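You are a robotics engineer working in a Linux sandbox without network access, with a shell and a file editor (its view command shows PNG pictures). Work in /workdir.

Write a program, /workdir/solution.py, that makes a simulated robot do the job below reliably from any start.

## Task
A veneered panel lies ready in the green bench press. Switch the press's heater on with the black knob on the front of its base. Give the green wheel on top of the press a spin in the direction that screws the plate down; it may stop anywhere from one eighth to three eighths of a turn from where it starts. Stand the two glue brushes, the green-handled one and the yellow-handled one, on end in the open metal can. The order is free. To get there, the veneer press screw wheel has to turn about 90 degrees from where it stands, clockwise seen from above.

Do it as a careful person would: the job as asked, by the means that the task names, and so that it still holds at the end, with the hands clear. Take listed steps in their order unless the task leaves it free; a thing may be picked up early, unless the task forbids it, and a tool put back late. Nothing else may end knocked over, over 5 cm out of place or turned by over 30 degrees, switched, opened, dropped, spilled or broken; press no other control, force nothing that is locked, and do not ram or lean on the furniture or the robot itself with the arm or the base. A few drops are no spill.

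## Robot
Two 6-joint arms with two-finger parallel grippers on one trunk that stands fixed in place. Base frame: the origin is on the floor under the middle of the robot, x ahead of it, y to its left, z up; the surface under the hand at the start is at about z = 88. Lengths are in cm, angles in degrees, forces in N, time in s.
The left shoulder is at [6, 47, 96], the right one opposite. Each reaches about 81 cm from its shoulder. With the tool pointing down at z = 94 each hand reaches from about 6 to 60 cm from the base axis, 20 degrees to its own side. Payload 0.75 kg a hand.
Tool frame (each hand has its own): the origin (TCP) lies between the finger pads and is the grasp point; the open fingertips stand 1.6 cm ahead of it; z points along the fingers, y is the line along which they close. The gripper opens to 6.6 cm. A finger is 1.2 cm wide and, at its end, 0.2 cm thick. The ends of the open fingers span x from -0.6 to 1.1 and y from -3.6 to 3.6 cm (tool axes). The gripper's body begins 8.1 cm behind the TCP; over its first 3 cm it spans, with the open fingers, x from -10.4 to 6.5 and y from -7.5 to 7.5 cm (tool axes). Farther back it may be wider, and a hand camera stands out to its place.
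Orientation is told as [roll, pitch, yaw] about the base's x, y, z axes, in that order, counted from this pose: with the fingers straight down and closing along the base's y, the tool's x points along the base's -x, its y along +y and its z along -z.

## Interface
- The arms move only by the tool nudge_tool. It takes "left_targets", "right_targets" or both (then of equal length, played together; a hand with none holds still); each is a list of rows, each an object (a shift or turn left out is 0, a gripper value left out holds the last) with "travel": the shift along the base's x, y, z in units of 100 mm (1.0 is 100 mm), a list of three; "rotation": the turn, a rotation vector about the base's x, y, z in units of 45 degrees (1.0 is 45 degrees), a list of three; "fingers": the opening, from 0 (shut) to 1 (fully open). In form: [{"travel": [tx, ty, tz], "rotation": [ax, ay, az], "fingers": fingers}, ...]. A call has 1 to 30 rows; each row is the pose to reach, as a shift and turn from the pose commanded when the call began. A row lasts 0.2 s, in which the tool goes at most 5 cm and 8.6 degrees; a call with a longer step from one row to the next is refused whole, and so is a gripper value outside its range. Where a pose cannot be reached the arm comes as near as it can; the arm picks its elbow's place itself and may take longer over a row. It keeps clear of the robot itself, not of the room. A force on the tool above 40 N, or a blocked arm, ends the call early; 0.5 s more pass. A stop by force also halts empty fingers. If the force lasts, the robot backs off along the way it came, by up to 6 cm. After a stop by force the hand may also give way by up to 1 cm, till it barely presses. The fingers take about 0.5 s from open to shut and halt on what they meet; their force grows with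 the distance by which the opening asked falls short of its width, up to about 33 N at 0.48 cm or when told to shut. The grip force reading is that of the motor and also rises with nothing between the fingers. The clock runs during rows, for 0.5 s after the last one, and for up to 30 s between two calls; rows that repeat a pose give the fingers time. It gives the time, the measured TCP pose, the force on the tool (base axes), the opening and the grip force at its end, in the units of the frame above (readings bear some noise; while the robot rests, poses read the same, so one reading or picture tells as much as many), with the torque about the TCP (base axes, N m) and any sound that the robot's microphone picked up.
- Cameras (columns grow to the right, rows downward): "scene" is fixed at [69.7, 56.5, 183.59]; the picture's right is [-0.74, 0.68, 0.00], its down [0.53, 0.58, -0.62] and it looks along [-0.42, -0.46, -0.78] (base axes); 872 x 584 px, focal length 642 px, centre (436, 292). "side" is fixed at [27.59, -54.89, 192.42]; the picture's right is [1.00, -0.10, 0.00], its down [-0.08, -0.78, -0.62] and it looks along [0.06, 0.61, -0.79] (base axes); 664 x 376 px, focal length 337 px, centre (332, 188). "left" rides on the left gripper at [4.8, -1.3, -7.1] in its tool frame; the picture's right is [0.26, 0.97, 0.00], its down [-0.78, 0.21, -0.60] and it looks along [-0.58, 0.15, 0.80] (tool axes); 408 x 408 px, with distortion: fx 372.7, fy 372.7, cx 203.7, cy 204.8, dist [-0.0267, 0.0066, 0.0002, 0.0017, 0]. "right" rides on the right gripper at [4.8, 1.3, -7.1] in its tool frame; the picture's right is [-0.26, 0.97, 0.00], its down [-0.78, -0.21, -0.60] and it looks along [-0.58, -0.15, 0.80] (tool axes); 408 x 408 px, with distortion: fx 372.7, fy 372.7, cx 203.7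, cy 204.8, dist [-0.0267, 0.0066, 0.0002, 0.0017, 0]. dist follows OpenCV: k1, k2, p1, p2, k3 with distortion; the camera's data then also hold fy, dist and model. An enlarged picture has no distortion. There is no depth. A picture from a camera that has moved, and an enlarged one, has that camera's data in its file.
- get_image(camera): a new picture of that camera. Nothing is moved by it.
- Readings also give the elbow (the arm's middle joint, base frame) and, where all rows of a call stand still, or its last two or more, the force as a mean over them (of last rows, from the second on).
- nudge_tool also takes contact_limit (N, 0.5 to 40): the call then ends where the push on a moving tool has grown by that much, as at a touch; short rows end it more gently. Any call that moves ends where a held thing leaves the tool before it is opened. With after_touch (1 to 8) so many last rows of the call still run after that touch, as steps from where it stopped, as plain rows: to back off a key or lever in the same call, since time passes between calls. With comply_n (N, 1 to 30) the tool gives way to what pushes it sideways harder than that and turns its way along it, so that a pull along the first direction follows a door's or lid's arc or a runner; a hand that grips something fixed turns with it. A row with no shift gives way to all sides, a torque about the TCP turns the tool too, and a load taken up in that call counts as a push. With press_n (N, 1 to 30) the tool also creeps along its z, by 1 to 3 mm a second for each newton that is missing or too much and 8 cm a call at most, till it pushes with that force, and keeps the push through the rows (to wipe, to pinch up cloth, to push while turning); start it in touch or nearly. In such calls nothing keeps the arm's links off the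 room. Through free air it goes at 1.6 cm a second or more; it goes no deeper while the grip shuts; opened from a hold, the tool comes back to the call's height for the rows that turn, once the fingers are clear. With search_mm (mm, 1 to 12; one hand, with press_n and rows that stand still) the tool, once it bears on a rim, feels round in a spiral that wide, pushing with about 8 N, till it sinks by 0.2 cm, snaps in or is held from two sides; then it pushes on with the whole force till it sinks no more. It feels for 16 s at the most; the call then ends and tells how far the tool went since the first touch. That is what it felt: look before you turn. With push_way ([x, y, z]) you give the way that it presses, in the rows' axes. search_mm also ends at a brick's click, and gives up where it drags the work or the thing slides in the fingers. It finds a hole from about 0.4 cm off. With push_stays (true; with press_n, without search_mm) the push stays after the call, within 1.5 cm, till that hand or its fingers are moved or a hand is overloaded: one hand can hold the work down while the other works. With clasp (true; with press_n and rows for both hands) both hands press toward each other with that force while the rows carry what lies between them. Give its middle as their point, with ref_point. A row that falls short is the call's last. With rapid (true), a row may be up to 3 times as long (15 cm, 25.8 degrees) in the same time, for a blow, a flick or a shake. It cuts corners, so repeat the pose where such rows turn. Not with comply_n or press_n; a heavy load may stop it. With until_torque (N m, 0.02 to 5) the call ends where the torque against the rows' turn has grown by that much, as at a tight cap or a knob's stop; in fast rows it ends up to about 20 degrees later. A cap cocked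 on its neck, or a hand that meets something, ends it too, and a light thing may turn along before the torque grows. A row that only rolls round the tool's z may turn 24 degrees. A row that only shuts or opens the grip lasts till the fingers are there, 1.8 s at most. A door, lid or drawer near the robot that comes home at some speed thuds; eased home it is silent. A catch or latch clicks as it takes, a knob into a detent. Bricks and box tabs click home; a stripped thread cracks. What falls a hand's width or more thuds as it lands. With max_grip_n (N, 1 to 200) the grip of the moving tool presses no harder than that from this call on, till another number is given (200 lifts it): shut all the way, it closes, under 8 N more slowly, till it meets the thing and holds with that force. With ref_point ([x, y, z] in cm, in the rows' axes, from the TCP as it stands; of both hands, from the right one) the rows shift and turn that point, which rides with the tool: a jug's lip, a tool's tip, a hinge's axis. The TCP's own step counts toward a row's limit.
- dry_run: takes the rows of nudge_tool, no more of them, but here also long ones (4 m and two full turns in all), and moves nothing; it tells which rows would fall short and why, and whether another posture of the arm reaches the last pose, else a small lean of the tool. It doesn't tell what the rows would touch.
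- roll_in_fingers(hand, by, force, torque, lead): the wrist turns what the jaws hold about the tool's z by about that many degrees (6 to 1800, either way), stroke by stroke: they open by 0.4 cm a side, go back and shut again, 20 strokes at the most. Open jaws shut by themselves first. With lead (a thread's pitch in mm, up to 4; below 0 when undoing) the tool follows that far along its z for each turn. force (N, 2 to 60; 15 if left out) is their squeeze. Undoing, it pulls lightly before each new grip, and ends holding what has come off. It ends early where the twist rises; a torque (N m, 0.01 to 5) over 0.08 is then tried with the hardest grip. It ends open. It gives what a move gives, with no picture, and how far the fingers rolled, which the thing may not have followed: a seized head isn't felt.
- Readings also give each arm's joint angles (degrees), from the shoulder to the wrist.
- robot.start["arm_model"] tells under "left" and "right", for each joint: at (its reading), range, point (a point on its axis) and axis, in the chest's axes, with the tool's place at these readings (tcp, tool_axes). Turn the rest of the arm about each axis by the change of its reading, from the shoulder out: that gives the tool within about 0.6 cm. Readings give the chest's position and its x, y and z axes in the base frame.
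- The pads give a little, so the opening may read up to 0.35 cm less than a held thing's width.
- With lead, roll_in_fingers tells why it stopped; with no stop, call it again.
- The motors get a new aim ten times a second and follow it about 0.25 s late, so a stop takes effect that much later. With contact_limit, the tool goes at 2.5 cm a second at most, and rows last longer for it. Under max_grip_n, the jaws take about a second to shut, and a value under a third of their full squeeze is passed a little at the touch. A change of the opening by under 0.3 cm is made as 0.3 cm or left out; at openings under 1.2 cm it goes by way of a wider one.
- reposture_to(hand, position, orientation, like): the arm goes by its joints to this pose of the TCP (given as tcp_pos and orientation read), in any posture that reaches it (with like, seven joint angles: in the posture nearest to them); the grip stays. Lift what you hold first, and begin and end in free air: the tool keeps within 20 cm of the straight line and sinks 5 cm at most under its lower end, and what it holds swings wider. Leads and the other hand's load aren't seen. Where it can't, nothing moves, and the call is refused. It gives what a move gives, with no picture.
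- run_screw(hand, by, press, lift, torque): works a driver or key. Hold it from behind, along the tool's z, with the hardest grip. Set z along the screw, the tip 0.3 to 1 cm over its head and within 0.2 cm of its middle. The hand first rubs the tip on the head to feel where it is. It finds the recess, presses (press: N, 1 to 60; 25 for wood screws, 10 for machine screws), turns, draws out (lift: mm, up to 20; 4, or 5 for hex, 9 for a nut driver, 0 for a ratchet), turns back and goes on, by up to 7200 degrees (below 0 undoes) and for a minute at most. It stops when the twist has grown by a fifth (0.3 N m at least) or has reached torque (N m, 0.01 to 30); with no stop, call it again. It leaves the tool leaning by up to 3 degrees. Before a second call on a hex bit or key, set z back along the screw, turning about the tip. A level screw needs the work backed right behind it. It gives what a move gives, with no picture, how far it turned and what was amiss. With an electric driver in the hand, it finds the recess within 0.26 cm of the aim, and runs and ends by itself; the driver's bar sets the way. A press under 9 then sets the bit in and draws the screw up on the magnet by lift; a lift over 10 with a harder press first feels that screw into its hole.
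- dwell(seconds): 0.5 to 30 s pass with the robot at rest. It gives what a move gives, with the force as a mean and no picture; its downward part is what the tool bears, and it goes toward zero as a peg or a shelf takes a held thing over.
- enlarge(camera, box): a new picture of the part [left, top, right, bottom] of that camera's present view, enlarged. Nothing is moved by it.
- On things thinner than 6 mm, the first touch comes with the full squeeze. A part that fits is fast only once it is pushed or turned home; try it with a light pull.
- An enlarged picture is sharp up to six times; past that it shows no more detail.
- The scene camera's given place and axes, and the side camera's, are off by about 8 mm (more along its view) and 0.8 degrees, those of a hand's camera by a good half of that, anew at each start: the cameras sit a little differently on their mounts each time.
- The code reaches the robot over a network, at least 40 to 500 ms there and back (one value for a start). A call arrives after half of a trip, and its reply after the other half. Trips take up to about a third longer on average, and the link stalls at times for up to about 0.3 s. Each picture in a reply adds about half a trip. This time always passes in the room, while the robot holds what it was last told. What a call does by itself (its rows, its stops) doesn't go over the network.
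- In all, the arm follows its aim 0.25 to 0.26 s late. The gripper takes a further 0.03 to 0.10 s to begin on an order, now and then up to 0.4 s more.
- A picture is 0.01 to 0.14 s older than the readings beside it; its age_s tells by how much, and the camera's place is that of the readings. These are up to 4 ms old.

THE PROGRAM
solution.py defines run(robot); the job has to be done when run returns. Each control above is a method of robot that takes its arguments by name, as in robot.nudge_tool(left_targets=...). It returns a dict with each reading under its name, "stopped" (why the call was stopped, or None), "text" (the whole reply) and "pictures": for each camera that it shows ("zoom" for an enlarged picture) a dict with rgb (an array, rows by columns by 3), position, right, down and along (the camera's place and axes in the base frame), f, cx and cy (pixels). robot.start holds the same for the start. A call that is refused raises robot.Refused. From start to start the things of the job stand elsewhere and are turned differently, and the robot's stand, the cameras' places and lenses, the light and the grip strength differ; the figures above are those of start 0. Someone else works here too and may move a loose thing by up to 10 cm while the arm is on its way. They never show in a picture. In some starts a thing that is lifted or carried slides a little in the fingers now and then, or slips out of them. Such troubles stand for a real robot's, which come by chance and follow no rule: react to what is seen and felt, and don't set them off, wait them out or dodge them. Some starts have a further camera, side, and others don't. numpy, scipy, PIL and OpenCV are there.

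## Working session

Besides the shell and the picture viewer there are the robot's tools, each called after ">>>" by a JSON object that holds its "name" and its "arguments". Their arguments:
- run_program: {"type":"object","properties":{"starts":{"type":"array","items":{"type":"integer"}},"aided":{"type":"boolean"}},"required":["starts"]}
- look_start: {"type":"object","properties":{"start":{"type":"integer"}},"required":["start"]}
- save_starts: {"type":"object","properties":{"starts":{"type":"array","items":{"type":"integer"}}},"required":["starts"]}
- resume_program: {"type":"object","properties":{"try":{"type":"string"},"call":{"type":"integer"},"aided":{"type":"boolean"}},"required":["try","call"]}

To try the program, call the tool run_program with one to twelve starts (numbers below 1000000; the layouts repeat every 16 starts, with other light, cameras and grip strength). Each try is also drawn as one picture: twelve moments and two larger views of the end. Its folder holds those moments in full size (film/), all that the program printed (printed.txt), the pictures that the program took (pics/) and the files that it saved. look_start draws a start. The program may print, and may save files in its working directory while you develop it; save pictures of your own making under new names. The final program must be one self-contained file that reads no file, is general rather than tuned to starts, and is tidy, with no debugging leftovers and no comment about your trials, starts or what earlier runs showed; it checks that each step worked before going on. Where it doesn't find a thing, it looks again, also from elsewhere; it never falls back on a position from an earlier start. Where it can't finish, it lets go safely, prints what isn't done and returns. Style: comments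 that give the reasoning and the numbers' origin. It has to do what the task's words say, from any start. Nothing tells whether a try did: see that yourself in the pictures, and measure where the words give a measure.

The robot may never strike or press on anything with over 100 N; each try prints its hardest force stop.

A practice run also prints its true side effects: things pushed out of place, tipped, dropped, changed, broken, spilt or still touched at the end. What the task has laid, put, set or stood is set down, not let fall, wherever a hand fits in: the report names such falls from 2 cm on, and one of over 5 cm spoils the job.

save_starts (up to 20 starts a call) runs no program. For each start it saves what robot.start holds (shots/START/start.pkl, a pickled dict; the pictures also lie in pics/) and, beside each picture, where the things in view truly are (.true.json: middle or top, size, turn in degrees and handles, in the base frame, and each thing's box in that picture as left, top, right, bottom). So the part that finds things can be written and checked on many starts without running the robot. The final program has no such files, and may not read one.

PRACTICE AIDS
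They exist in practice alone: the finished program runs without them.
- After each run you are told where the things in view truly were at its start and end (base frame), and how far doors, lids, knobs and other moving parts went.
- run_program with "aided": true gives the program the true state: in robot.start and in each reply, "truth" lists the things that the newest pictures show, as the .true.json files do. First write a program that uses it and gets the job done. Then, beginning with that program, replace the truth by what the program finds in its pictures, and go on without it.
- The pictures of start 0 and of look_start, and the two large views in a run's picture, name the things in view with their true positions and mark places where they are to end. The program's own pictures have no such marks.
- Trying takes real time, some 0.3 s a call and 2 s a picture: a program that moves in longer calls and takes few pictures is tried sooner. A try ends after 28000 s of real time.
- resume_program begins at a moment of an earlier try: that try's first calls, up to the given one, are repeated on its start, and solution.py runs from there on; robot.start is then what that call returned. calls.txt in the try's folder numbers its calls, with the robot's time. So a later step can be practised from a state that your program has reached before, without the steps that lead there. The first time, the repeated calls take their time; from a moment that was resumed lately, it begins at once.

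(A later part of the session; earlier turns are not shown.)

```bash
cd /workdir && cat src/d_job.py; cat src/z_dev.py
```

```text
# -------------------------------------------------------------------------- the whole bench

def fixed_pictures(robot):
    return {name: Picture(robot.get_image(camera=name)["pictures"][name])
            for name in ("scene", "side") if name in robot.start["pictures"]}


def overviews(arm, room):
    """Pictures by camera: the fixed ones, these with the arm out of their way, then the hand's."""
    yield fixed_pictures(arm.robot)
    arm.travel(arm.home, room, FULLY_OPEN)
    yield fixed_pictures(arm.robot)
    for azimuth, tilt in ((35, 85), (10, 80), (55, 65)):
        # Over everything on the bench, and aside: straight ahead, the last joint is past its range.
        place = arm.shoulder + 34 * heading(arm.mirror * (azimuth - 25)) + 44 * EZ
        arm.travel((place, overhand_axes(arm.mirror * azimuth, tilt)), room, FULLY_OPEN)
        yield {arm.side: arm.look()}


def agreed(findings, least_score):
    """Mean of the best-scoring place and of those that agree with it, or None."""
    best, best_score = max(findings, key=lambda entry: entry[1])
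    if best_score < least_score:
        return None
    return np.mean([place for place, score in findings
                    if score >= least_score and level_distance(place, best) < 7], 0)


def spot_can(pictures, room):
    """Search all over the bench within reach for the can's dark mouth, and note its rough place."""
    can = agreed([find_circle(picture, "dark", np.array([48.0, -5.0, CAN_TOP]), 36,
                              CAN_MOUTH - 0.5, CAN_MOUTH + 0.2)
                  for picture in pictures.values()], 0.55)
    if can is not None:
        room.move_can(can)


def spot_things(arm, room):
    """Rough places of the press and the can, which the arms have to keep clear of."""
    for pictures in overviews(arm, room):
        if room.wheel is None:
            room.wheel = agreed([spot_wheel(picture) for picture in pictures.values()], 0.3)
        if room.can is None:
            spot_can(pictures, room)
        if room.wheel is not None and room.can is not None:
            return
    raise Trouble("the press is not seen" if room.wheel is None else "the can is not seen")


# --------------------------------------------------------------------------------- the wheel

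def wheel_state(arm, room):
    """Azimuth of the wheel's handle, and how far clockwise it has come since it was first seen."""
    arm.park(room)  # near the wheel, the dark hand could pass for the handle
    for pictures in overviews(arm, room):
        azimuth = crank_azimuth(pictures.values())
        if azimuth is not None:
            if room.crank_start is None:
                room.crank_start = azimuth
            return azimuth, wrap(room.crank_start - azimuth)
    raise Trouble("the wheel's handle is not seen")


def crank_pose(foot, dip, yaw, back=0.0):
    """The nearly level pose with the handle between the pads, or one on the way to that.

    The camera is under the fingers here, so it has to dip more from afar to see the handle.
    """
    axes = tool_axes(yaw, 90 - dip - min(1.3 * back, 30 - dip))
    return foot + (3.8 + 0.25 * back) * EZ - back * heading(yaw) - axes @ [0.3, 0, 0.3], axes


def crank_arc(foot, start, by):
    """Places of the handle's foot as the wheel turns clockwise; the arm trails by 7 degrees."""
    azimuths = start - np.linspace(0, by + 7, CALL_ROWS)
    return foot + CRANK_RADIUS * (heading(azimuths) - heading(start))


def crank_poses(arm, arc, dip, yaw):
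    """The poses along an arc, as far as the arm reaches them."""
    poses = [crank_pose(foot, dip, yaw) for foot in arc]
    while len(poses) > 1 and arm.strain(*poses) == np.inf:
        poses.pop()
    return poses


def plan_crank(arm, arc):
    """The tool's dip and yaw that reach the most of an arc with the least strain."""
    options = []
    for dip in (15, 10, 5):
        for yaw in (-20, -30, -10):
            poses = crank_poses(arm, arc, dip, yaw)
            options.append((arm.strain(*poses) + abs(yaw + 20) / 10 + 0.6 * (len(arc) - len(poses)),
                            dip, yaw))
    cost, dip, yaw = min(options)
    if cost == np.inf:
        raise Trouble("the wheel's handle is out of reach")
    return dip, yaw


def approach_crank(arm, room, expected, dip, yaw):
    """Find the handle from afar, from several places if need be, and come near. Gives its foot."""
    for aside, back in ((0, 13), (0, 17), (5, 15), (-5, 15)):
        guess = expected + aside * heading(yaw + 90)
        arm.travel(crank_pose(guess, dip, yaw, back), room, FULLY_OPEN)
        far = find_crank(arm.look(), guess, 4.5)
        if far is not None:
            break
    else:
        raise Trouble("the hand does not see the wheel's handle")
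    far = far - 0.6 * heading(yaw) + 0.3 * EZ  # from afar, blur makes it seem smaller and farther
    arm.go(crank_pose(far, dip, yaw, 5.5), rest=1)
    # Here the hand's error is nearly that of the grip, but the rim may hide the handle's foot.
    near = find_crank(arm.look(), far, 2.4)
    return near if near is not None and abs((near - far) @ heading(yaw)) < 1.2 else far


def crank_stroke(arm, room, start, by):
    """Take the handle lightly, so that it can turn in the fingers, and lead it clockwise."""
    expected = room.wheel + CRANK_RADIUS * heading(start)
    dip, yaw = plan_crank(arm, crank_arc(expected, start, by))
    foot = approach_crank(arm, room, expected, dip, yaw)
    poses = crank_poses(arm, crank_arc(foot, start, by), dip, yaw)
    if arm.follow([shifted(poses[0], 0.4 * EZ)], step=1.5):  # the arm sags by that much
        arm.set_fingers(0, max_grip_n=10)
        if 1.0 < arm.opening < 2.5:  # the handle is 1.8 cm thick
            arm.follow(poses[1:])
        arm.set_fingers(FULLY_OPEN, max_grip_n=200)
    # Upward first, for the roots of the open fingers could catch inside the wheel's rim.
    arm.follow([shifted(arm.pose, 3.5 * EZ - 3.0 * heading(yaw))], step=1.0)
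    arm.go(crank_pose(arm.pose[0] - 4 * EZ, dip, yaw, 12), step=2.0)


def turn_wheel(arm, room):
    azimuth, turned = wheel_state(arm, room)
    if turned < 62:
        crank_stroke(arm, room, azimuth, 90 - turned)
        azimuth, turned = wheel_state(arm, room)
    # The task allows 45 to 135 degrees; the rest is left for the error of the two measurements.
    if not 62 <= turned < 125:
        raise Trouble(f"it has turned by {turned:.0f} degrees")


# ---------------------------------------------------------------------------------- the knob

def knob_pose(plate, axes, angle, back=0.0, up=0.0):
    """The pads on the sides of the knob's bar, when its pointer stands at that angle.

    The fingers come steeply from above, which keeps the hand's body off the bench, and the
    whole hand swings about the knob's axis. Steeper than this, the grip's motor would touch the
    platen; flatter, the wrist would pass through straight, where the arm sticks.
    """
    tool = axes @ turn(EX * angle) @ tool_axes(0, 36)
    return plate - (KNOB_FRONT - 0.85 + back) * axes[:, 0] + up * EZ - tool @ (PAD - 0.1 * EZ), tool


def see_knob(arm, plate, axes):
    picture = arm.look()
    seen = find_plate(picture, plate, axes)
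    if seen is None:
        raise Trouble("the knob's plate is not seen")
    return seen[0], seen[1], pointer_angle(picture, *seen)


def approach_knob(arm, room):
    """Find the plate from afar, from several places if need be."""
    expected = at_height(room.wheel, WHEEL_Z) + KNOB_FROM_WHEEL
    for aside, back, up in [(0, 8, 5), (0, 12, 8)] + [(aside, 11, 7) for aside in (6, -6, 12, -12)]:
        guess = expected + aside * EY
        arm.travel(knob_pose(guess, np.eye(3), 0, back, up), room, FULLY_OPEN)
        seen = find_plate(arm.look(), guess, np.eye(3))
        if seen is not None:
            return seen
    raise Trouble("the heater's knob is not seen")


def twist_knob(arm, plate, axes, start):
    """Grip the bar at its present angle and turn it to its stop."""
    # The hand's error changes by over a centimetre as it swings, so the plate's place is taken
    # at three angles, and the turn follows a parabola through these.
    angles, places = (KNOB_ON, 0.0, -KNOB_ON), []
    for angle in angles:
        arm.go(knob_pose(plate, axes, angle, 3.5, 1.2))
        plate, axes, _ = see_knob(arm, plate, axes)
        places.append(plate)
    parabola = np.polyfit(angles, places, 2)

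    def drift(angle):
        return np.array([angle ** 2 - start ** 2, angle - start, 0]) @ parabola

    plate = plate - drift(-KNOB_ON)
    arm.go(knob_pose(plate, axes, start, 3.5, 1.2), knob_pose(plate, axes, start, 1.5, 0.3),
           opening=4.6)
    plate, axes, _ = see_knob(arm, plate, axes)
    for _ in range(4):
        arm.follow([knob_pose(plate, axes, start)], step=0.7, rest=1)
        plate, axes, _ = see_knob(arm, plate, axes)
        if np.linalg.norm(arm.pose[0] - knob_pose(plate, axes, start)[0]) < 0.3:
            break
    arm.set_fingers(0)
    if 0.5 < arm.opening < 1.5:  # the bar is 1 cm thick
        arm.follow([knob_pose(plate + drift(angle), axes, angle)
                    for angle in np.linspace(start, KNOB_ON + 1, 30)[1:]], rest=1)
    arm.set_fingers(3.3)
    place, tool = arm.pose
    arm.follow([(place - 3.5 * axes[:, 0] + 1.2 * EZ, tool)])
    return plate + drift(0.0), axes


def switch_heater(arm, room):
    plate, axes = approach_knob(arm, room)
    for attempt in range(5):
        arm.go(knob_pose(plate, axes, 0, 4.5, 2), opening=FULLY_OPEN)
        plate, axes, pointer = see_knob(arm, plate, axes)
        if pointer is None:
            raise Trouble("the knob's pointer is not seen")
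        if pointer > KNOB_ON - 6:
            arm.go(knob_pose(plate, axes, 0, 10, 10))
            return
        if attempt < 4:
            plate, axes = twist_knob(arm, plate, axes, max(pointer, -KNOB_ON))
    raise Trouble("the knob does not stay on")




# ---- development harness
import pickle, traceback, time
np.set_printoptions(precision=2, suppress=True, linewidth=250)
def note(*a):
    open('trace.txt', 'a').write(' '.join(x if isinstance(x, str) else ('%.2f' % x if isinstance(x, float) else str(x)) for x in a).replace('array', '').replace('  ', ' ') + '\n')
DEV = {'n': 0, 'log': [], 'draw': 0, 'truth': {}}
class Proxy:
    def __init__(s, r):
        s.r = r; s.start = r.start; s.Refused = r.Refused; s.keep(r.start)
    def keep(s, rep):
        for t in rep.get('truth') or []: DEV['truth'][t['name']] = t
    def get_image(s, camera):
        DEV['n'] += 1; rep = s.r.get_image(camera=camera); s.keep(rep)
        B = [(t['name'][0], t['centre'], t.get('yaw'), t.get('tilt'), round(t['foot_top_z'][1] - t['foot_top_z'][0], 1)) for t in rep.get('truth') or [] if 'brush' in t['name'] or t['name'] == 'boiler can']
        note('#%d' % DEV['n'], 'pic', camera, str(B).replace(', ', ' ') if B and B != DEV.get('B') else ''); DEV['B'] = B
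        return rep
    def nudge_tool(s, **kw):
        DEV['n'] += 1; rep = s.r.nudge_tool(**kw); h = 'left' if 'left_targets' in kw else 'right'
        fr = [f.name for f in traceback.extract_stack()[:-1] if f.name not in ('follow', 'go')][-1]
        o = ' '.join('%s=%s' % (k, v) for k, v in kw.items() if 'targets' not in k and k != 'push_way')
        heard = [x for x in rep['text'].split('\n') if x.startswith('heard')]
        note('#%d' % DEV['n'], fr, h[0], 't%.0f' % rep['clock'], 'n%d' % len(kw[h + '_targets']), 'p', np.array(rep[h + '_tcp_pos']), 'F', np.array(rep[h + '_wrist_force']).round().astype(int), 'w', rep[h + '_grip_width'],
             'q', np.array(rep[h + '_joint angles'])[[0, 1, 3, 4, 5, 6]].round().astype(int), str(o or ''), ('STOP ' + rep['stopped'][:110]) if rep['stopped'] else '', *heard)
        return rep
    def __getattr__(s, k):
        def f(**kw):
            DEV['n'] += 1; note('#%d' % DEV['n'], k); return getattr(s.r, k)(**kw)
        return f
def wrap_log(name, show=lambda a, r: r):
    f = globals()[name]
    def g(*a, **k):
        r = f(*a, **k); note('   ', name, *[x for x in a if isinstance(x, str)], '->', str(show(a, r)).replace('\n', '').replace('Brush(centre=', '').replace('way=', '').replace('np.int64', '').replace('np.float64', '')); return r
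    globals()[name] = g
_fit = fit_outline
def fit_outline(picture, layer, model, spread, reaches, least):
    x, found = _fit(picture, layer, model, spread, reaches, least)
    P, T, r = model(x); P = P + np.reshape(r, (-1, 1)) * unit(np.cross(P - picture.eye, T))
    im = picture.__dict__.setdefault('im', np.array(picture.data['rgb'])[:, :, ::-1].copy())
    for u, f in zip(picture.project(P), found):
        if not np.isnan(u[0]) and abs(u).max() < 2000: cv2.circle(im, tuple((u * 16).astype(int).tolist()), 20, (255, 255, 0) if np.isnan(f) else (255, 0, 255) if f else (0, 0, 255), -1, cv2.LINE_AA, 4)
    cv2.imwrite('fit%03d.jpg' % DEV['n'], im); DEV['fit'] = '| x %s on %d/%d' % (x[3:], np.nansum(found), (~np.isnan(found)).sum()); return x, found
_look = Arm.snap
def look(s):
    p = _look(s); DEV['log'].append(dict(n=DEV['n'], data=p.data, side=s.side, pose=s.pose, w=s.opening, shift=s.camera_shift, load=s.load, truth=dict(DEV['truth']), q=s.joints,
                                         by=[f.name for f in traceback.extract_stack()[:-1] if f.name not in ('look',)][-1])); return p
Arm.snap = look
wf = lambda a, r: str(r) + DEV.get('fit', '')
wrap_log('camera_shift'); wrap_log('find_can', wf); wrap_log('fit_brush', wf); wrap_log('spot_brush', lambda a, r: (r[0].centre, round(azimuth_of(r[0].way)), round(float(r[1]), 2)))
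wrap_log('find_crank', wf); wrap_log('plan_crank'); wrap_log('find_plate', lambda a, r: wf(a, r and (r[0], turn_between(np.eye(3), r[1]))))
wrap_log('crank_azimuth'); wrap_log('approach_crank'); wrap_log('pointer_angle'); wrap_log('plan_grip'); wrap_log('spot_things', lambda a, r: (a[1].wheel, a[1].can)); wrap_log('spot_can', lambda a, r: a[1].can); wrap_log('wheel_state'); wrap_log('pointed_brush', lambda a, r: r[1])
wrap_log('look_past_brush', lambda a, r: (a[2].tilt, r[1].tilt))
for _n in ('find_standing', 'grey_around', 'lower_into_can'):
    if _n in globals(): wrap_log(_n)
_print = print
def print(*a): note('PRINT', *a); _print(*a)
_achieved = achieved
def achieved(name, *a):
    if ('wheel' in name and 'w' not in PARTS) or ('heater' in name and 'k' not in PARTS) or ('brush' in name and 'b' not in PARTS): return True
    return _achieved(name, *a)
_let_go = let_go
def let_go(arm, up):
    arm.look(); _let_go(arm, up)
_lower = lower_into_can
def lower_into_can(arm, room, colour, grip, p, sure):
    note('    aim ->', 'az %.0f cost %.1f centre-can %s sure %s' % (p.azimuth, p.cost, (p.brush.centre - room.can)[:2], sure)); return _lower(arm, room, colour, grip, p, sure)
_fixed = fixed_pictures
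def fixed_pictures(robot):
    P = _fixed(robot)
    if 'n' in PARTS: P.pop('side', None)
    if 'x' in PARTS: P = {k: Picture(dict(p.data, rgb=np.array(p.data['rgb']) * 0)) for k, p in P.items()}
    return P
_run = run
def run(robot):
    try: _run(Proxy(robot))
    except Exception: note(traceback.format_exc()); print(traceback.format_exc().splitlines()[-1])
    finally: pickle.dump(DEV['log'], open('log.pkl', 'wb'))
```

```bash
cd /workdir && cat -n src/e_brush.py | sed -n 1,270p
```

```text
     1	# ------------------------------------------------------------------ planning a brush's move
     2	
     3	# A brush is gripped `length` from the end that will be its foot: sign is +1 where that is the
     4	# bristles. The fingers tilt toward the foot, so that they point a little down, not up, once the
     5	# brush is upright; they may also lean sideways, away from something near. The hand comes in
     6	# along the brush, `slope` cm for each cm down, so that the camera sees all of it.
     7	Grip = namedtuple("Grip", "sign length tilt lean slope")
     8	Placing = namedtuple("Placing", "cost azimuth look hover inside down brush")
     9	GRASP_OPENING = 5.0
    10	LOOK_HEIGHTS, LIFT = (15.0, 7.0, 2.5), 13.0
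    11	
    12	
    13	def grasp_pose(brush, grip, height=0.0):
    14	    """The pose that grips a lying brush, or the one that much higher on the way to it."""
    15	    foot = grip.sign * unit(at_height(brush.way, 0))
    16	    leaning = turn(foot * grip.lean)
    17	    axes = leaning @ tool_axes(azimuth_of(foot), grip.tilt)
    18	    point = brush.centre + grip.sign * brush.way * (BRUSH_LENGTH / 2 - grip.length)
    19	    # Of leaning fingers the lower has to meet the brush first, or the upper would ride over it.
    20	    point = point + 0.02 * grip.lean * np.cross(EZ, foot)
    21	    back = grip.slope * max(0.0, height - LOOK_HEIGHTS[-1])
    22	    return point - axes @ PAD + height * leaning[:, 2] - back * foot, axes
    23	
    24	
    25	def foot_way(grip):
    26	    """Direction from the pads to the held brush's foot, in the tool frame."""
    27	    return turn(EY * grip.tilt) @ -EX
    28	
    29	
    30	def held_points(grip):
    31	    along = np.linspace(grip.length - BRUSH_LENGTH, grip.length, 10)[:, None] * foot_way(grip)
    32	    return (PAD + along[:, None] + lattice((-0.6, 0.6), (-0.9, 0.9), (-0.4, 0.4))).reshape(-1, 3)
    33	
    34	
    35	def raised(pose, points, z):
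    36	    """The pose, moved up as far as it takes to have some points of the tool frame above z."""
    37	    return shifted(pose, max(0.0, z - carried(pose, points)[:, 2].min()) * EZ)
    38	
    39	
    40	def can_look_pose(arm, can, azimuth, grip):
    41	    """A pose with the can in the upper corner of the picture, which a held brush leaves free."""
    42	    sight = np.array([-0.4, 0.22 * arm.mirror, 1.0])
    43	    tilt = 56 if grip.tilt < 45 else max(0, 100 - grip.tilt)  # near that of standing the brush
    44	    pose = arm.aimed(can, overhand_axes(azimuth, tilt), sight, 33)
    45	    return raised(pose, held_points(grip), CAN_TOP + 3)
    46	
    47	
    48	def plan_placing(arm, room, grip, azimuths=None, shunned=()):
    49	    """The easiest way to stand a brush that is held so, or None.
    50	
    51	    The can is slippery: leaning by over 18 degrees, a brush slides until its foot is at the far
    52	    wall, and nearly upright it slides along the rim. So the brush goes in near the middle and
    53	    is then set against the rim, with its foot on the same side, where it leans by 12 degrees.
    54	    """
    55	    hull = hand_points(GRASP_OPENING)
    56	    if azimuths is None:
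    57	        swings = np.array([-75, -60, -45, -32, -20, -10, 10, 20, 32, 45, 60, 75])
    58	        azimuths = azimuth_of(room.can - arm.shoulder) + swings
    59	    # Leaning sideways is best, since the opening finger then lowers the brush. Leaning far away
    60	    # from the hand is the last choice, for fingers that would otherwise have to point upward.
    61	    stands = ((90, 2.5, 0), (-90, 2.5, 0), (45, 2.5, 0.4), (-45, 2.5, 0.4), (0, 2.5, 0.8),
    62	              (135, 2.5, 1), (-135, 2.5, 1), (0, -1.0, 4))
    63	    options = []
    64	    for azimuth in azimuths:
    65	        upright = overhand_axes(azimuth, 90 - grip.tilt)
    66	        look = can_look_pose(arm, room.can, azimuth, grip)
    67	        if (any(abs(azimuth - other) < 15 for other in shunned)
    68	                or room.gap(carried(look, np.concatenate([hull, held_points(grip)]))) < 1.5):
    69	            continue
    70	        for side, foot_out, stand_cost in stands:
    71	            outward = heading(azimuth + side)
    72	            foot = at_height(room.can, CAN_FLOOR) + foot_out * outward
    73	            up = unit(room.can + 4.7 * outward - foot)
    74	            axes = turn(unit(np.cross(EZ, up)) * np.degrees(np.arccos(up[2]))) @ upright
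    75	            down = foot + grip.length * up - axes @ PAD, axes
    76	            inside = shifted(down, 3.5 * EZ - 2.0 * outward * (foot_out > 0))
    77	            hover = shifted(inside, (CAN_TOP - CAN_FLOOR + 1.3) * EZ)
    78	            strain = arm.strain(look, hover, down)
    79	            if strain == np.inf:
    80	                continue
    81	            low, middle, high = (carried(pose, hull) for pose in (down, inside, hover))
    82	            gap = min(room.can_gap(low), low[:, 2].min() - BENCH - 4,
    83	                      room.press_gap(np.concatenate([low, high])) - 2,
    84	                      arm.forearm_gap(room, look, down))
    85	            if gap < 0.7:
    86	                continue
    87	            brush = Brush(foot + BRUSH_LENGTH / 2 * up, -grip.sign * up)
    88	            swept = np.concatenate([brush_points(brush) + pose[0] - down[0]
    89	                                    for pose in (down, inside, shifted(inside, 5 * EZ), hover)])
    90	            hand_gap = room.standing_gap(np.concatenate([low, low - 6 * axes[:, 2], middle]))
    91	            # Its top should stay out of the way to a brush that is still to be taken, and it should
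    92	            # not be carried toward the bench's edge, where it could fall to the floor.
    93	            free = min((level_distance(foot + BRUSH_LENGTH * up, other.centre)
    94	                        for other in room.lying.values()), default=np.inf)
    95	            # The can has to be free to give way a little when the brush meets its rim.
    96	            play = room.press_gap((room.can + CAN_RADIUS * outward - 8 * EZ)[None])
    97	            cost = (strain + stand_cost + 1.5 * max(0, 2.5 - gap) + 2 * max(0, 3 - hand_gap)
    98	                    + 1.5 * max(0, 2.5 - room.standing_gap(swept)) + 0.15 * max(0, 22 - free)
    99	                    + 0.06 * max(0, room.can[0] - look[0][0]) + max(0, 3 - play))
   100	            options.append(Placing(cost, azimuth, look, hover, inside, down, brush))
   101	    return min(options, key=lambda placing: placing.cost, default=None)
   102	
   103	
   104	def grip_options(arm, room, brush):
   105	    """All grips that the arm reaches and that keep the hand off the things nearby, with costs."""
   106	    hull = hand_points(GRASP_OPENING)
   107	    fingers = len(hull) - len(HAND_BODY)
   108	    # At 14.5 cm the pads lie on the handle or on the ferrule, and stay 4 cm over the can's rim.
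   109	    lengths = ((1, 14.5, 0), (-1, 14.5, 0), (1, 16.5, 0.8), (1, 12.5, 1.5), (-1, 12.3, 1.5))
   110	    tilts = ((30, 0), (20, 0.3), (38, 0.6), (10, 0.8), (0, 1.5), (-10, 2.5))
   111	    for sign, length, length_cost in lengths:
   112	        for tilt, tilt_cost in tilts:
   113	            full_slope = np.tan(np.radians(tilt + 7)) + 0.35
   114	            for lean in (0, 10, -10, 20, -20, 28, -28):
   115	                for share, slope_cost in ((1, 0), (0.5, 0.7), (0, 1.5)):
   116	                    grip = Grip(sign, length, tilt, lean, share * full_slope)
   117	                    way_in = [grasp_pose(brush, grip, height) for height in LOOK_HEIGHTS + (0,)]
   118	                    way_in += [shifted(way_in[-1], height * EZ) for height in (7, LIFT)]
   119	                    strain = arm.strain(*way_in)
   120	                    if strain == np.inf:
   121	                        continue
   122	                    arm_gap = arm.forearm_gap(room, *way_in) - 1
   123	                    way_in += [grasp_pose(brush, grip, height) for height in (11, 4.7)]
   124	                    points = np.array([carried(pose, hull) for pose in way_in])
   125	                    body_gap = points[:, fingers:, 2].min() - BENCH - 1.5
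   126	                    points = points.reshape(-1, 3)
   127	                    gap = min(room.gap(points), room.press_gap(points) - 1.5, body_gap, arm_gap,
   128	                              *(gap_to_brush(points, other) + 1.5 for other in room.lying.values()))
   129	                    if gap > 0.3:
   130	                        yield (strain + length_cost + tilt_cost + slope_cost + (lean / 12) ** 2
   131	                               + 2 * max(0, 3 - gap)), grip
   132	
   133	
   134	def plan_grip(arm, room, brush, failed):
   135	    """The grip that is easiest for taking the brush and standing it together, or None."""
   136	    def setback(grip):
   137	        """One failure may be chance; after more, a different grip and view get their turn."""
   138	        alike = sum(other.sign == grip.sign and abs(other.tilt - grip.tilt) < 15
   139	                    and abs(other.lean - grip.lean) < 15 for other in failed)
   140	        return 2.5 * max(0, alike - 1)
   141	
   142	    placings, best = {}, (np.inf, None)
   143	    for cost, grip in sorted((cost + setback(grip), grip)
   144	                             for cost, grip in grip_options(arm, room, brush)):
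   145	        if cost >= best[0]:
   146	            break
   147	        key = grip.length, grip.tilt
   148	        if key not in placings:
   149	            placings[key] = plan_placing(arm, room, grip)
   150	        if placings[key] is not None and cost + placings[key].cost < best[0]:
   151	            best = cost + placings[key].cost, grip
   152	    return best[1]
   153	
   154	
   155	# ------------------------------------------------------------------------------- the brushes
   156	
   157	def survey_brush(arm, room, colour, guess):
   158	    """Look at a place from above, and from other sides if need be, for that brush; or None."""
   159	    for swing in (0, 0, 30, -30, 60, -60):
   160	        guess = at_height(guess, BRUSH_Z)
   161	        azimuth = azimuth_of(guess - arm.shoulder) + swing
   162	        pose = arm.view_pose(guess, room, [tool_axes(azimuth, tilt) for tilt in range(0, 61, 10)])
   163	        if pose is None:
   164	            continue
   165	        arm.travel(pose, room, FULLY_OPEN)
   166	        whole = arm.look()
   167	        # Taken from the same picture, the can and the other brush share this brush's error.
   168	        can = find_can(whole, room.can, 12)
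   169	        if can is not None:
   170	            room.move_can(can)
   171	        mouth = (room.can if can is None else can) + CAN_RADIUS * heading(np.arange(0, 360, 20.0))
   172	        can_hull = np.concatenate([mouth, mouth - (CAN_TOP - BENCH) * EZ])
   173	        whole.hide(can_hull)
   174	        for other in set(HANDLE_HALF) - {colour} - set(room.standing):
   175	            rough, score = spot_brush(whole, other, guess, 20)
   176	            if score > 0.25:
   177	                room.lying[other] = rough
   178	        hints = []
   179	        for picture in arm.with_close_ups(whole, guess, 12):
   180	            picture.hide(can_hull)
   181	            rough, score = spot_brush(picture, colour, guess, 20)
   182	            if score < 0.2:
   183	                continue
   184	            hints.append(rough.centre)
   185	            brush = fit_brush(picture, colour, rough)
   186	            if brush is not None:
   187	                brush, sureness = pointed_brush(picture, brush)
   188	                if sureness > 0.6 and level_distance(brush.centre, guess) < 12:
   189	                    return brush
   190	        if not hints:
   191	            return None
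   192	        guess = hints[0]
   193	    return None
   194	
   195	
   196	def places_to_look(arm, room, colour):
   197	    """Where the brush was, then where the fixed cameras suggest, then the whole bench."""
   198	    if colour in room.lying:
   199	        yield room.lying.pop(colour).centre
   200	    arm.travel(arm.home, room, FULLY_OPEN)
   201	    pictures = fixed_pictures(arm.robot)
   202	    spot_can(pictures, room)
   203	    hints = [spot_brush(picture, colour, np.array([48.0, -18.0, BRUSH_Z]), 32)
   204	             for picture in pictures.values()]
   205	    for rough, score in sorted(hints, key=lambda hint: -hint[1]):
   206	        if score > 0.2:
   207	            yield rough.centre
   208	    for reach, azimuths in ((42, (35, 5, 65)), (60, (60, 35, 10))):
   209	        for azimuth in azimuths:
   210	            yield arm.shoulder + reach * heading(arm.mirror * azimuth)
   211	
   212	
   213	def find_brush(arm, room, colour):
   214	    for guess in places_to_look(arm, room, colour):
   215	        brush = survey_brush(arm, room, colour, guess)
   216	        if brush is not None:
   217	            room.standing.pop(colour, None)
   218	            return brush
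   219	    # It may have fallen into the can. Expected there, it is looked for from all sides.
   220	    room.standing[colour] = Brush(at_height(room.can, CAN_FLOOR + BRUSH_LENGTH / 2), EZ)
   221	    raise Trouble("it is not seen on the bench")
   222	
   223	
   224	def holds(arm):
   225	    return 0.6 < arm.opening < 2.4  # handles and ferrules are 1.4 to 1.8 cm wide
   226	
   227	
   228	def see_again(arm, colour, brush, doubt):
   229	    """The brush as the hand sees it now, or None if it lies farther off than doubt explains."""
   230	    middle = brush.centre - (BRUSH_LENGTH - HANDLE_LENGTH) / 2 * brush.way
   231	    for picture in arm.with_close_ups(arm.look(), middle, HANDLE_LENGTH / 2 + doubt / 2):
   232	        rough = brush
   233	        if doubt > 4:  # too far for the outline alone to find its way
   234	            rough = spot_brush(picture, colour, at_height(brush.centre, BRUSH_Z), 8)[0]
   235	            rough = rough if rough.way @ brush.way > 0 else reversed_brush(rough)
   236	        seen = fit_brush(picture, colour, rough)
   237	        if (seen is not None and level_distance(seen.centre, brush.centre) < doubt
   238	                and seen.way @ brush.way > np.cos(np.radians(15))):
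   239	            return seen
   240	    return None
   241	
   242	
   243	def pick_brush(arm, room, colour, brush, grip):
   244	    """Come down on the brush, looking at it all the way, and lift it. Returns the pose over it."""
   245	    arm.travel(grasp_pose(brush, grip, LOOK_HEIGHTS[0]), room, FULLY_OPEN)
   246	    for height, doubt in zip(LOOK_HEIGHTS + (0,), (7.0, 3.5, 2.5, 2.0)):
   247	        if height == 0:
   248	            arm.settle(grasp_pose(brush, grip, 2.0), 0.4)
   249	            arm.feel_down(5.0)
   250	        elif height < LOOK_HEIGHTS[0]:
   251	            arm.go(grasp_pose(brush, grip, height), opening=GRASP_OPENING, step=2.0)
   252	        seen = see_again(arm, colour, brush, doubt)
   253	        if seen is None:
   254	            arm.go(*[grasp_pose(brush, grip, above) for above in LOOK_HEIGHTS[::-1]
   255	                     if above >= height], step=2.0)
   256	            raise Trouble("it does not lie where it was seen")
   257	        brush = seen
   258	    # The lower of the wide open fingers touches first, so the hand sinks again as they narrow.
   259	    # Pressed on the wood in full, the tips could stick there as they slide.
   260	    arm.unload(3)
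   261	    arm.set_fingers(2.6)
   262	    arm.feel_down(1.5)
   263	    arm.unload(3)
   264	    arm.set_fingers(0)
   265	    # Straight up, so that a brush that slips falls back to where it lay.
   266	    over = shifted(arm.pose, LIFT * EZ)
   267	    if not holds(arm):
   268	        arm.set_fingers(GRASP_OPENING)
   269	        arm.go(over)
   270	        raise Trouble("the fingers missed it")
```

```bash
cd /workdir && cat -n src/e_brush.py | sed -n 270,510p; cat t40.py; cat t36.py; cat ed.py; cat tq.sh ev.sh
```

```text
   270	        raise Trouble("the fingers missed it")
   271	    arm.load = held_points(grip)
   272	    arm.go(over, step=1.5)
   273	    return over
   274	
   275	
   276	def lay_back(arm, room, over):
   277	    """Put the held brush down where it was taken from."""
   278	    over = raised(over, arm.load, BENCH + 9)
   279	    arm.travel(over, room)
   280	    arm.settle(over, 0.5)
   281	    arm.feel_down(over[0][2] - BENCH)
   282	    arm.unload(6)
   283	    arm.set_fingers(3.0)
   284	    arm.load = NOTHING
   285	    arm.go(over)
   286	
   287	
   288	def handle_silhouette(picture, pose, colour, grip):
   289	    """Mask of the pixels that would show the handle of a brush that is held so."""
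   290	    def part(start, end, half_width):
   291	        along = grip.length - BRUSH_LENGTH * (grip.sign > 0) + grip.sign * np.r_[start, end]
   292	        box = lattice(along, (-half_width, half_width), (-HANDLE_HEIGHT / 2, HANDLE_HEIGHT / 2))
   293	        return picture.silhouette(carried(pose, PAD - box @ turn(EY * grip.tilt).T))
   294	
   295	    handle = part(0, HANDLE_LENGTH, HANDLE_HALF[colour])
   296	    if grip.sign > 0:
   297	        return handle
   298	    return handle & ~part(HANDLE_LENGTH, BRUSH_LENGTH, 0.85)  # ferrule and bristles are in front
   299	
   300	
   301	def look_past_brush(arm, colour, grip):
   302	    """A picture with the held brush blanked, and the grip with the tilt that it has now.
   303	
   304	    Between the pads the brush can slide, and swing until it hangs straight down. Its tilt is the
   305	    one at which the handle's silhouette lies best on the handle's colour.
   306	    """
   307	    if not holds(arm):
   308	        raise Trouble("it slipped out of the fingers")
   309	    picture, pose = arm.snap(), arm.pose
   310	    shows = picture.layers[colour] > HANDLE_LEVEL[colour]
   311	    behind_finger = np.isnan(arm.without_fingers(picture).layers[colour])
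   312	    votes = np.where(shows, 1.0, np.where(behind_finger, 0.0, -0.3))
   313	
   314	    def score(tilt):
   315	        held = (grip._replace(tilt=tilt, length=grip.length + slid) for slid in (-1, 0, 1.2, 2.5))
   316	        return max(votes[handle_silhouette(picture, pose, colour, way)].sum() for way in held)
   317	
   318	    # Of equal tilts the nearest wins, and a change has to explain clearly more pixels.
   319	    best, tilt = max((score(tilt) - abs(tilt - grip.tilt), tilt) for tilt in range(-40, 125, 2))
   320	    if best - score(grip.tilt) > 80 + 0.02 * best:
   321	        grip = grip._replace(tilt=tilt)
   322	    arm.load = held_points(grip)
   323	    picture.hide(carried(pose, arm.load))
   324	    return picture, grip
   325	
   326	
   327	def grey_around(picture, place):
   328	    """Whether the inside of the can shows around a place, rather than the bench.
   329	
   330	    Red exceeds blue by up to 30 levels in the can, and by 60 or more on the wood.
   331	    """
   332	    wood = picture.read("wood", raster(place, EX, EY, 3.0, 0.25)).ravel()
   333	    return seen_mean(np.sign(42 - wood), 0.03) > -0.2
   334	
   335	
   336	def lower_into_can(arm, room, colour, grip, placing, sure):
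   337	    """Bring the brush's foot to the can's floor; False, and over the can again, if that fails.
   338	
   339	    The can may have been moved since the look, so its inside has to show around the foot,
   340	    unless two looks have made sure of its place.
   341	    """
   342	    hover = placing.hover
   343	    arm.travel(hover, room)
   344	    arm.settle(hover, 2.0)
   345	    picture, now = look_past_brush(arm, colour, grip)
   346	    swung = abs(now.tilt - grip.tilt) > 11  # that moves the foot by half the can's radius
   347	    if swung or not (sure or grey_around(picture, room.can)):
   348	        return False
   349	    # By touch, until the foot is 2 cm or more under the rim.
   350	    on_rim = arm.feel_down(arm.pose[0][2] - hover[0][2] + 6.8)
   351	    if not on_rim and arm.follow([placing.inside], step=1.0):
   352	        picture, _ = look_past_brush(arm, colour, grip)
   353	        if sure or grey_around(picture, at_height(room.can, CAN_FLOOR + 3.5)):
   354	            beside = shifted(placing.down, 3.0 * EZ)
   355	            arm.follow([beside], step=0.5)
   356	            arm.settle(beside, 0.6)
   357	            if arm.feel_down(8.0) and holds(arm):
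   358	                return True
   359	    arm.go((at_height(arm.pose[0], hover[0][2]), hover[1]), step=1.5)
   360	    return False
   361	
   362	
   363	def let_go(arm, up):
   364	    """Lower the brush onto the rim with the opening finger, then draw back from it."""
   365	    arm.unload(6)  # or the hand would sag onto the rim once it no longer bears on the brush
   366	    place, axes = arm.pose
   367	    for opening in (2.2, 3.2, 4.4, 5.5, FULLY_OPEN):
   368	        arm.set_fingers(opening)
   369	    arm.load = NOTHING
   370	    place = place + 1.2 * axes[:, 1] * (axes[:, 1] @ unit(at_height(up, 0)))
   371	    arm.follow([(place, axes), (place - 2.5 * axes[:, 2], axes)], step=0.5)
   372	    arm.follow([(place - 7 * axes[:, 2] + rise * EZ, axes) for rise in (0, 9)], step=2.0)
   373	
   374	
   375	def stand_brush(arm, room, colour, grip):
   376	    """Carry the held brush to the can, look at both, and stand it in there."""
   377	    _, grip = look_past_brush(arm, colour, grip)
   378	    clear = raised(arm.pose, arm.load, BENCH + 9)  # it may have swung down as it was lifted
   379	    if clear[0][2] > arm.pose[0][2] + 1:
   380	        arm.go(clear, step=1.5)
   381	    blind, looks = [], 0
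   382	    for _ in range(7):
   383	        placing = plan_placing(arm, room, grip, shunned=blind) or plan_placing(arm, room, grip)
   384	        if placing is None:
   385	            raise Trouble("the can is out of reach")
   386	        arm.travel(placing.look, room)
   387	        planned = grip
   388	        picture, grip = look_past_brush(arm, colour, grip)
   389	        can = find_can(picture, room.can, 12)
   390	        if can is None:
   391	            blind.append(placing.azimuth)
   392	            spot_can(fixed_pictures(arm.robot), room)
   393	            looks = 0
   394	            continue
   395	        moved = level_distance(can, room.can)
   396	        room.move_can(can)
   397	        # Only a look from a posture that suits the can's place and the brush's tilt is exact.
   398	        if moved > 4 or abs(grip.tilt - planned.tilt) > 12:
   399	            looks = 0
   400	            continue
   401	        looks = looks + 1 if moved < 1.5 else 1
   402	        placing = plan_placing(arm, room, grip, [placing.azimuth])
   403	        if placing is not None and lower_into_can(arm, room, colour, grip, placing, looks > 1):
   404	            let_go(arm, -grip.sign * placing.brush.way)
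   405	            room.standing[colour] = placing.brush
   406	            return
   407	    raise Trouble("it cannot be brought into the can")
   408	
   409	
   410	def see_into_can(arm, room):
   411	    """Note which brushes stand in the can; look from other sides while one is missed there."""
   412	    room.seen_standing = set()
   413	    overhand, underhand = (overhand_axes, (40, 50, 60, 70)), (tool_axes, (0, 10, 20))
   414	    for swing, (axes, tilts) in ((20, overhand), (0, underhand), (50, overhand), (-30, underhand)):
   415	        azimuth = azimuth_of(room.can - arm.shoulder) + swing
   416	        pose = arm.view_pose(room.can, room, [axes(azimuth, tilt) for tilt in tilts])
   417	        if pose is None:
   418	            continue
   419	        arm.travel(pose, room, FULLY_OPEN)
   420	        picture = arm.look()
   421	        can = find_can(picture, room.can, 12)
   422	        if can is None:
   423	            spot_can(fixed_pictures(arm.robot), room)
   424	            continue
   425	        room.move_can(can)
   426	        for colour in set(HANDLE_HALF) - room.seen_standing:
   427	            brush = find_standing(picture, colour, can)
   428	            if brush is not None:
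   429	                room.standing[colour] = Brush(brush.centre + room.can - can, brush.way)
   430	                room.seen_standing.add(colour)
   431	                room.lying.pop(colour, None)
   432	        if room.seen_standing == set(room.standing):
   433	            return
   434	
   435	
   436	def move_brush(arm, room, colour):
   437	    """Stand one brush in the can, unless it has been seen standing there."""
   438	    if colour in room.standing and colour not in room.seen_standing:
   439	        see_into_can(arm, room)
   440	    if colour in room.seen_standing:
   441	        return
   442	    brush = find_brush(arm, room, colour)
   443	    grip = plan_grip(arm, room, brush, room.failed_grips[colour])
   444	    if grip is None:
   445	        room.lying[colour] = brush
   446	        raise Trouble("no grip reaches it")
   447	    over = None
   448	    try:
   449	        over = pick_brush(arm, room, colour, brush, grip)
   450	        stand_brush(arm, room, colour, grip)
   451	    except Trouble:
   452	        room.lying[colour] = brush
   453	        room.failed_grips[colour].append(grip)
   454	        if len(arm.load):
   455	            arm.set_fingers(0)
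   456	            if holds(arm):
   457	                lay_back(arm, room, over or shifted(arm.pose, 2 * EZ))
   458	            else:  # it fell under the hand: onto the bench, or into the can
   459	                room.lying[colour] = Brush(at_height(arm.pose[0], BRUSH_Z), brush.way)
   460	                arm.withdraw()
   461	                see_into_can(arm, room)
   462	        raise
   463	    see_into_can(arm, room)
   464	    if colour not in room.seen_standing:
   465	        raise Trouble("it is not seen standing in the can")
   466	
   467	
   468	# ------------------------------------------------------------------------------------ the job
   469	
   470	def achieved(name, step, tries, arm, room):
   471	    """Try a step until it works, drawing back after each trouble, and park the arm."""
   472	    done = False
   473	    for _ in range(tries):
   474	        try:
   475	            step(arm, room)
   476	            done = True
   477	            break
   478	        except (Trouble, arm.robot.Refused) as trouble:
   479	            print(f"Trouble in {name}: {trouble}")
   480	            arm.withdraw()
   481	    arm.park(room)
   482	    return done
   483	
   484	
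   485	def run(robot):
   486	    left, right, room = Arm(robot, "left"), Arm(robot, "right"), Room()
   487	    if not achieved("finding the press and the can", spot_things, 1, left, room):
   488	        achieved("finding the press and the can", spot_things, 1, right, room)
   489	    done = {}
   490	    for name, step, tries in (("turning the wheel", turn_wheel, 5),
   491	                              ("switching the heater on", switch_heater, 3)):
   492	        done[name] = room.wheel is not None and achieved(name, step, tries, left, room)
   493	    # The second round finds nothing to do, unless a brush was in the other's way or came out again.
   494	    names = {colour: f"standing the {colour} brush in the can" for colour in HANDLE_HALF}
   495	    for colour in list(names) * 2:
   496	        if room.can is not None and colour not in room.seen_standing:
   497	            achieved(names[colour], functools.partial(move_brush, colour=colour), 4, right, room)
   498	    done.update({name: colour in room.seen_standing for colour, name in names.items()})
   499	    undone = [name for name in done if not done[name]]
   500	    print("Not done: " + ", ".join(undone) if undone else "The whole job is done.")
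exec(open('t36.py').read().split("if __name__=='__main__':\n  D=")[0])
def both(p,colour,r):
    h=HANDLE_HALF[colour],0.5; a,b=fit_handle(p,colour,r,*h),fit_handle(p,colour,r,*h[::-1]); c=fit_brush(p,colour,r)
    return a,b,c,('none' if c is None else 'flat' if a is not None and np.allclose(a.centre,c.centre) else 'edge')
if __name__=='__main__':
  D=pickle.load(open('my/lying.pkl','rb'))
  def one(k):
    x=D[k]
    if len(x['old'])<6: return
    p=pic(x); r=Brush(np.array(x['old'][:3]),np.array(x['old'][3:6])); prev=D[k-1]
    if x['by']=='see_again' and prev['by']=='see_again' and prev['colour']==x['colour'] and len(prev['old'])>5 and 0<x['n']-prev['n']<9: r=Brush(np.array(prev['old'][:3]),np.array(prev['old'][3:6]))
    else:
        s=spot_brush(p,x['colour'],at_height(r.centre,BRUSH_Z),8)[0]; r=s if s.way@r.way>0 else reversed_brush(s)
    a,b,c,k=both(p,x['colour'],r)
    return x['run'],x['n'],x['by'],x['colour'],k,a and a.centre,b and b.centre,x['truth']['tilt']
  from multiprocessing import Pool
  with Pool() as P: R=[r for r in P.map(one,range(len(D))) if r]
  print(len(R))
  for r in R:
    if r[4]!='flat': print(*r)
exec(open('t9.py').read().split("if __name__")[0])
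exec(open('src/d_job.py').read()); exec(open('src/e_brush.py').read())
import glob,json
def ld(f):
    d=json.load(open(f[:-4]+'.json')); d['rgb']=cv2.imread(f)[:,:,::-1].copy(); return d
def pose_of(d):
    # tool pose from the right camera's given mount
    M=np.array([[-0.26,0.97,0],[-0.78,-0.21,-0.60],[-0.58,-0.15,0.80]]); u,_,v=np.linalg.svd(M); M=u@v
    A=np.array([d['right'],d['down'],d['along']]).T@M; u,_,v=np.linalg.svd(A); A=u@v
    return np.array(d['position'])-A@[4.8,1.3,-7.1],A
def run_shift(run):
    d=ld('runs/%s/pics/000_right.png'%run); return camera_shift([(Picture(d),pose_of(d))])
def mask_of(picture,points):
    px=picture.project(points); m=np.zeros((408,408),np.uint8); px=px[~np.isnan(px[:,0])]
    if len(px)>2: cv2.fillConvexPoly(m,cv2.convexHull(px.round().astype(np.int32)),1)
    return m>0
def scores(picture,pose,colour,grip,miss=0.3,slides=(0,)):
    weights=np.where(picture.layers[colour]>HANDLE_LEVEL[colour],1.0,-miss)
    tilts=np.arange(-40.0,125.0,1.5); S=np.zeros((len(tilts),len(slides)))
    for i,t in enumerate(tilts):
      for j,sl in enumerate(slides):
        butt=grip.length+sl-BRUSH_LENGTH*(grip.sign>0)
        def part(a,b,half,thick): return mask_of(picture,carried(pose,PAD-lattice(butt+grip.sign*np.array([a,b]),(-half,half),(-thick,thick))@turn(EY*t).T))
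        m=part(0,HANDLE_LENGTH,HANDLE_HALF[colour],0.45)
        if grip.sign<0: m&=~part(HANDLE_LENGTH,BRUSH_LENGTH,0.85,0.55)
        S[i,j]=weights[m].sum()
    return tilts,S
if __name__=='__main__':
  D=pickle.load(open('my/held.pkl','rb'))
  sh=run_shift('035_start163')
  for n in (90,92,98,111,113,120,209,211,217):
    d=ld('runs/035_start163/pics/%03d_right.png'%n); D.append(dict(run='163',n=n,colour='green',sign=-1,length=14.5,tilt0=30,prior=30,old=30,data=d,pose=pose_of(d),shift=sh,w=1.5,truth=None))
  def one(x):
    p=Picture(x['data'],x['pose'][1]@x['shift']); t=x['truth']; tt=np.nan
    if t:
        w=heading(t['yaw'])*np.cos(np.radians(t['tilt']))+EZ*np.sin(np.radians(t['tilt'])); w=-w*np.sign(w[2]); l=w@x['pose'][1]; tt=np.degrees(np.arctan2(l[2],-l[0]))
    T,S=scores(p,x['pose'],x['colour'],Grip(x['sign'],x['length'],x['prior'],0,0),0.3,(-1,-0.5,0,0.5,1))
    i,j=np.unravel_index(S.argmax(),S.shape); s=S.max(1)
    return x['run'],x['n'],x['colour'][0],x['sign'],x['tilt0'],x['old'],round(tt),T[i],j-2,round(S.max()),round(s[abs(T-T[i])>25].max()),T[S[:,2].argmax()]
  from multiprocessing import Pool
  def safe(x):
    try: return one(x)
    except ValueError: 
        x=dict(x,truth=dict(yaw=0,tilt=90)); return one(x)
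  with Pool() as P: R=P.map(safe,D)
  last=None
  for r in R:
    if r[0]=='017_start12' and r[1]>60 and r[1]%5: continue
    print(*r)
def sub(path, old, new):
    s=open(path).read(); assert s.count(old)==1,(path,old[:60],s.count(old)); open(path,'w').write(s.replace(old,new))
def between(path, a, b, new):
    s=open(path).read(); i=s.index(a); j=s.index(b,i) if b else len(s); open(path,'w').write(s[:i]+new+s[j:])
H,V,A,J,B,Z=('src/%s.py'%n for n in ('a_head','b_vision','c_arm','d_job','e_brush','z_dev'))
#!/bin/bash
# tq.sh RUN FROM TO : short trace
W=400 ./tr.sh $1 $2 $3 | grep -v -E "find_can|pointed|spot_brush ${4:-zzz}|spot_can" | sed -E "s/ q \[[^]]*\]//; s/ F \[[^]]*\]//; s/ t[0-9]+ n[0-9]+//; s/Trouble in standing the//; s/slope=.*//" | cut -c1-${W:-125}
#!/bin/bash
# ev.sh RUN: where the can moved, stops, troubles
python3 - "$1" <<'P'
import re,sys
last=None
for line in open('runs/%s/trace.txt'%sys.argv[1]):
    m=re.search(r"\('b' (\[.*?\]) (\S+)",line)
    if m:
        c=[float(x) for x in m[1][1:-1].split()]
        if last and max(abs(a-b) for a,b in zip(c,last))>0.35: print(line.split()[0],'can',m[1],m[2],end='; ')
        if not last or max(abs(a-b) for a,b in zip(c,last))>0.35: last=c
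    if line.startswith('#'): n=line.split()[0]
    if 'STOP' in line: print(n,line.split()[1],line[line.index('STOP'):].strip()[:90],end='; ')
    elif 'heard' in line: print(n,line[line.index('heard'):].strip()[:40],end='; ')
    if 'PRINT' in line: print(n,line.strip()[-45:])
P
```

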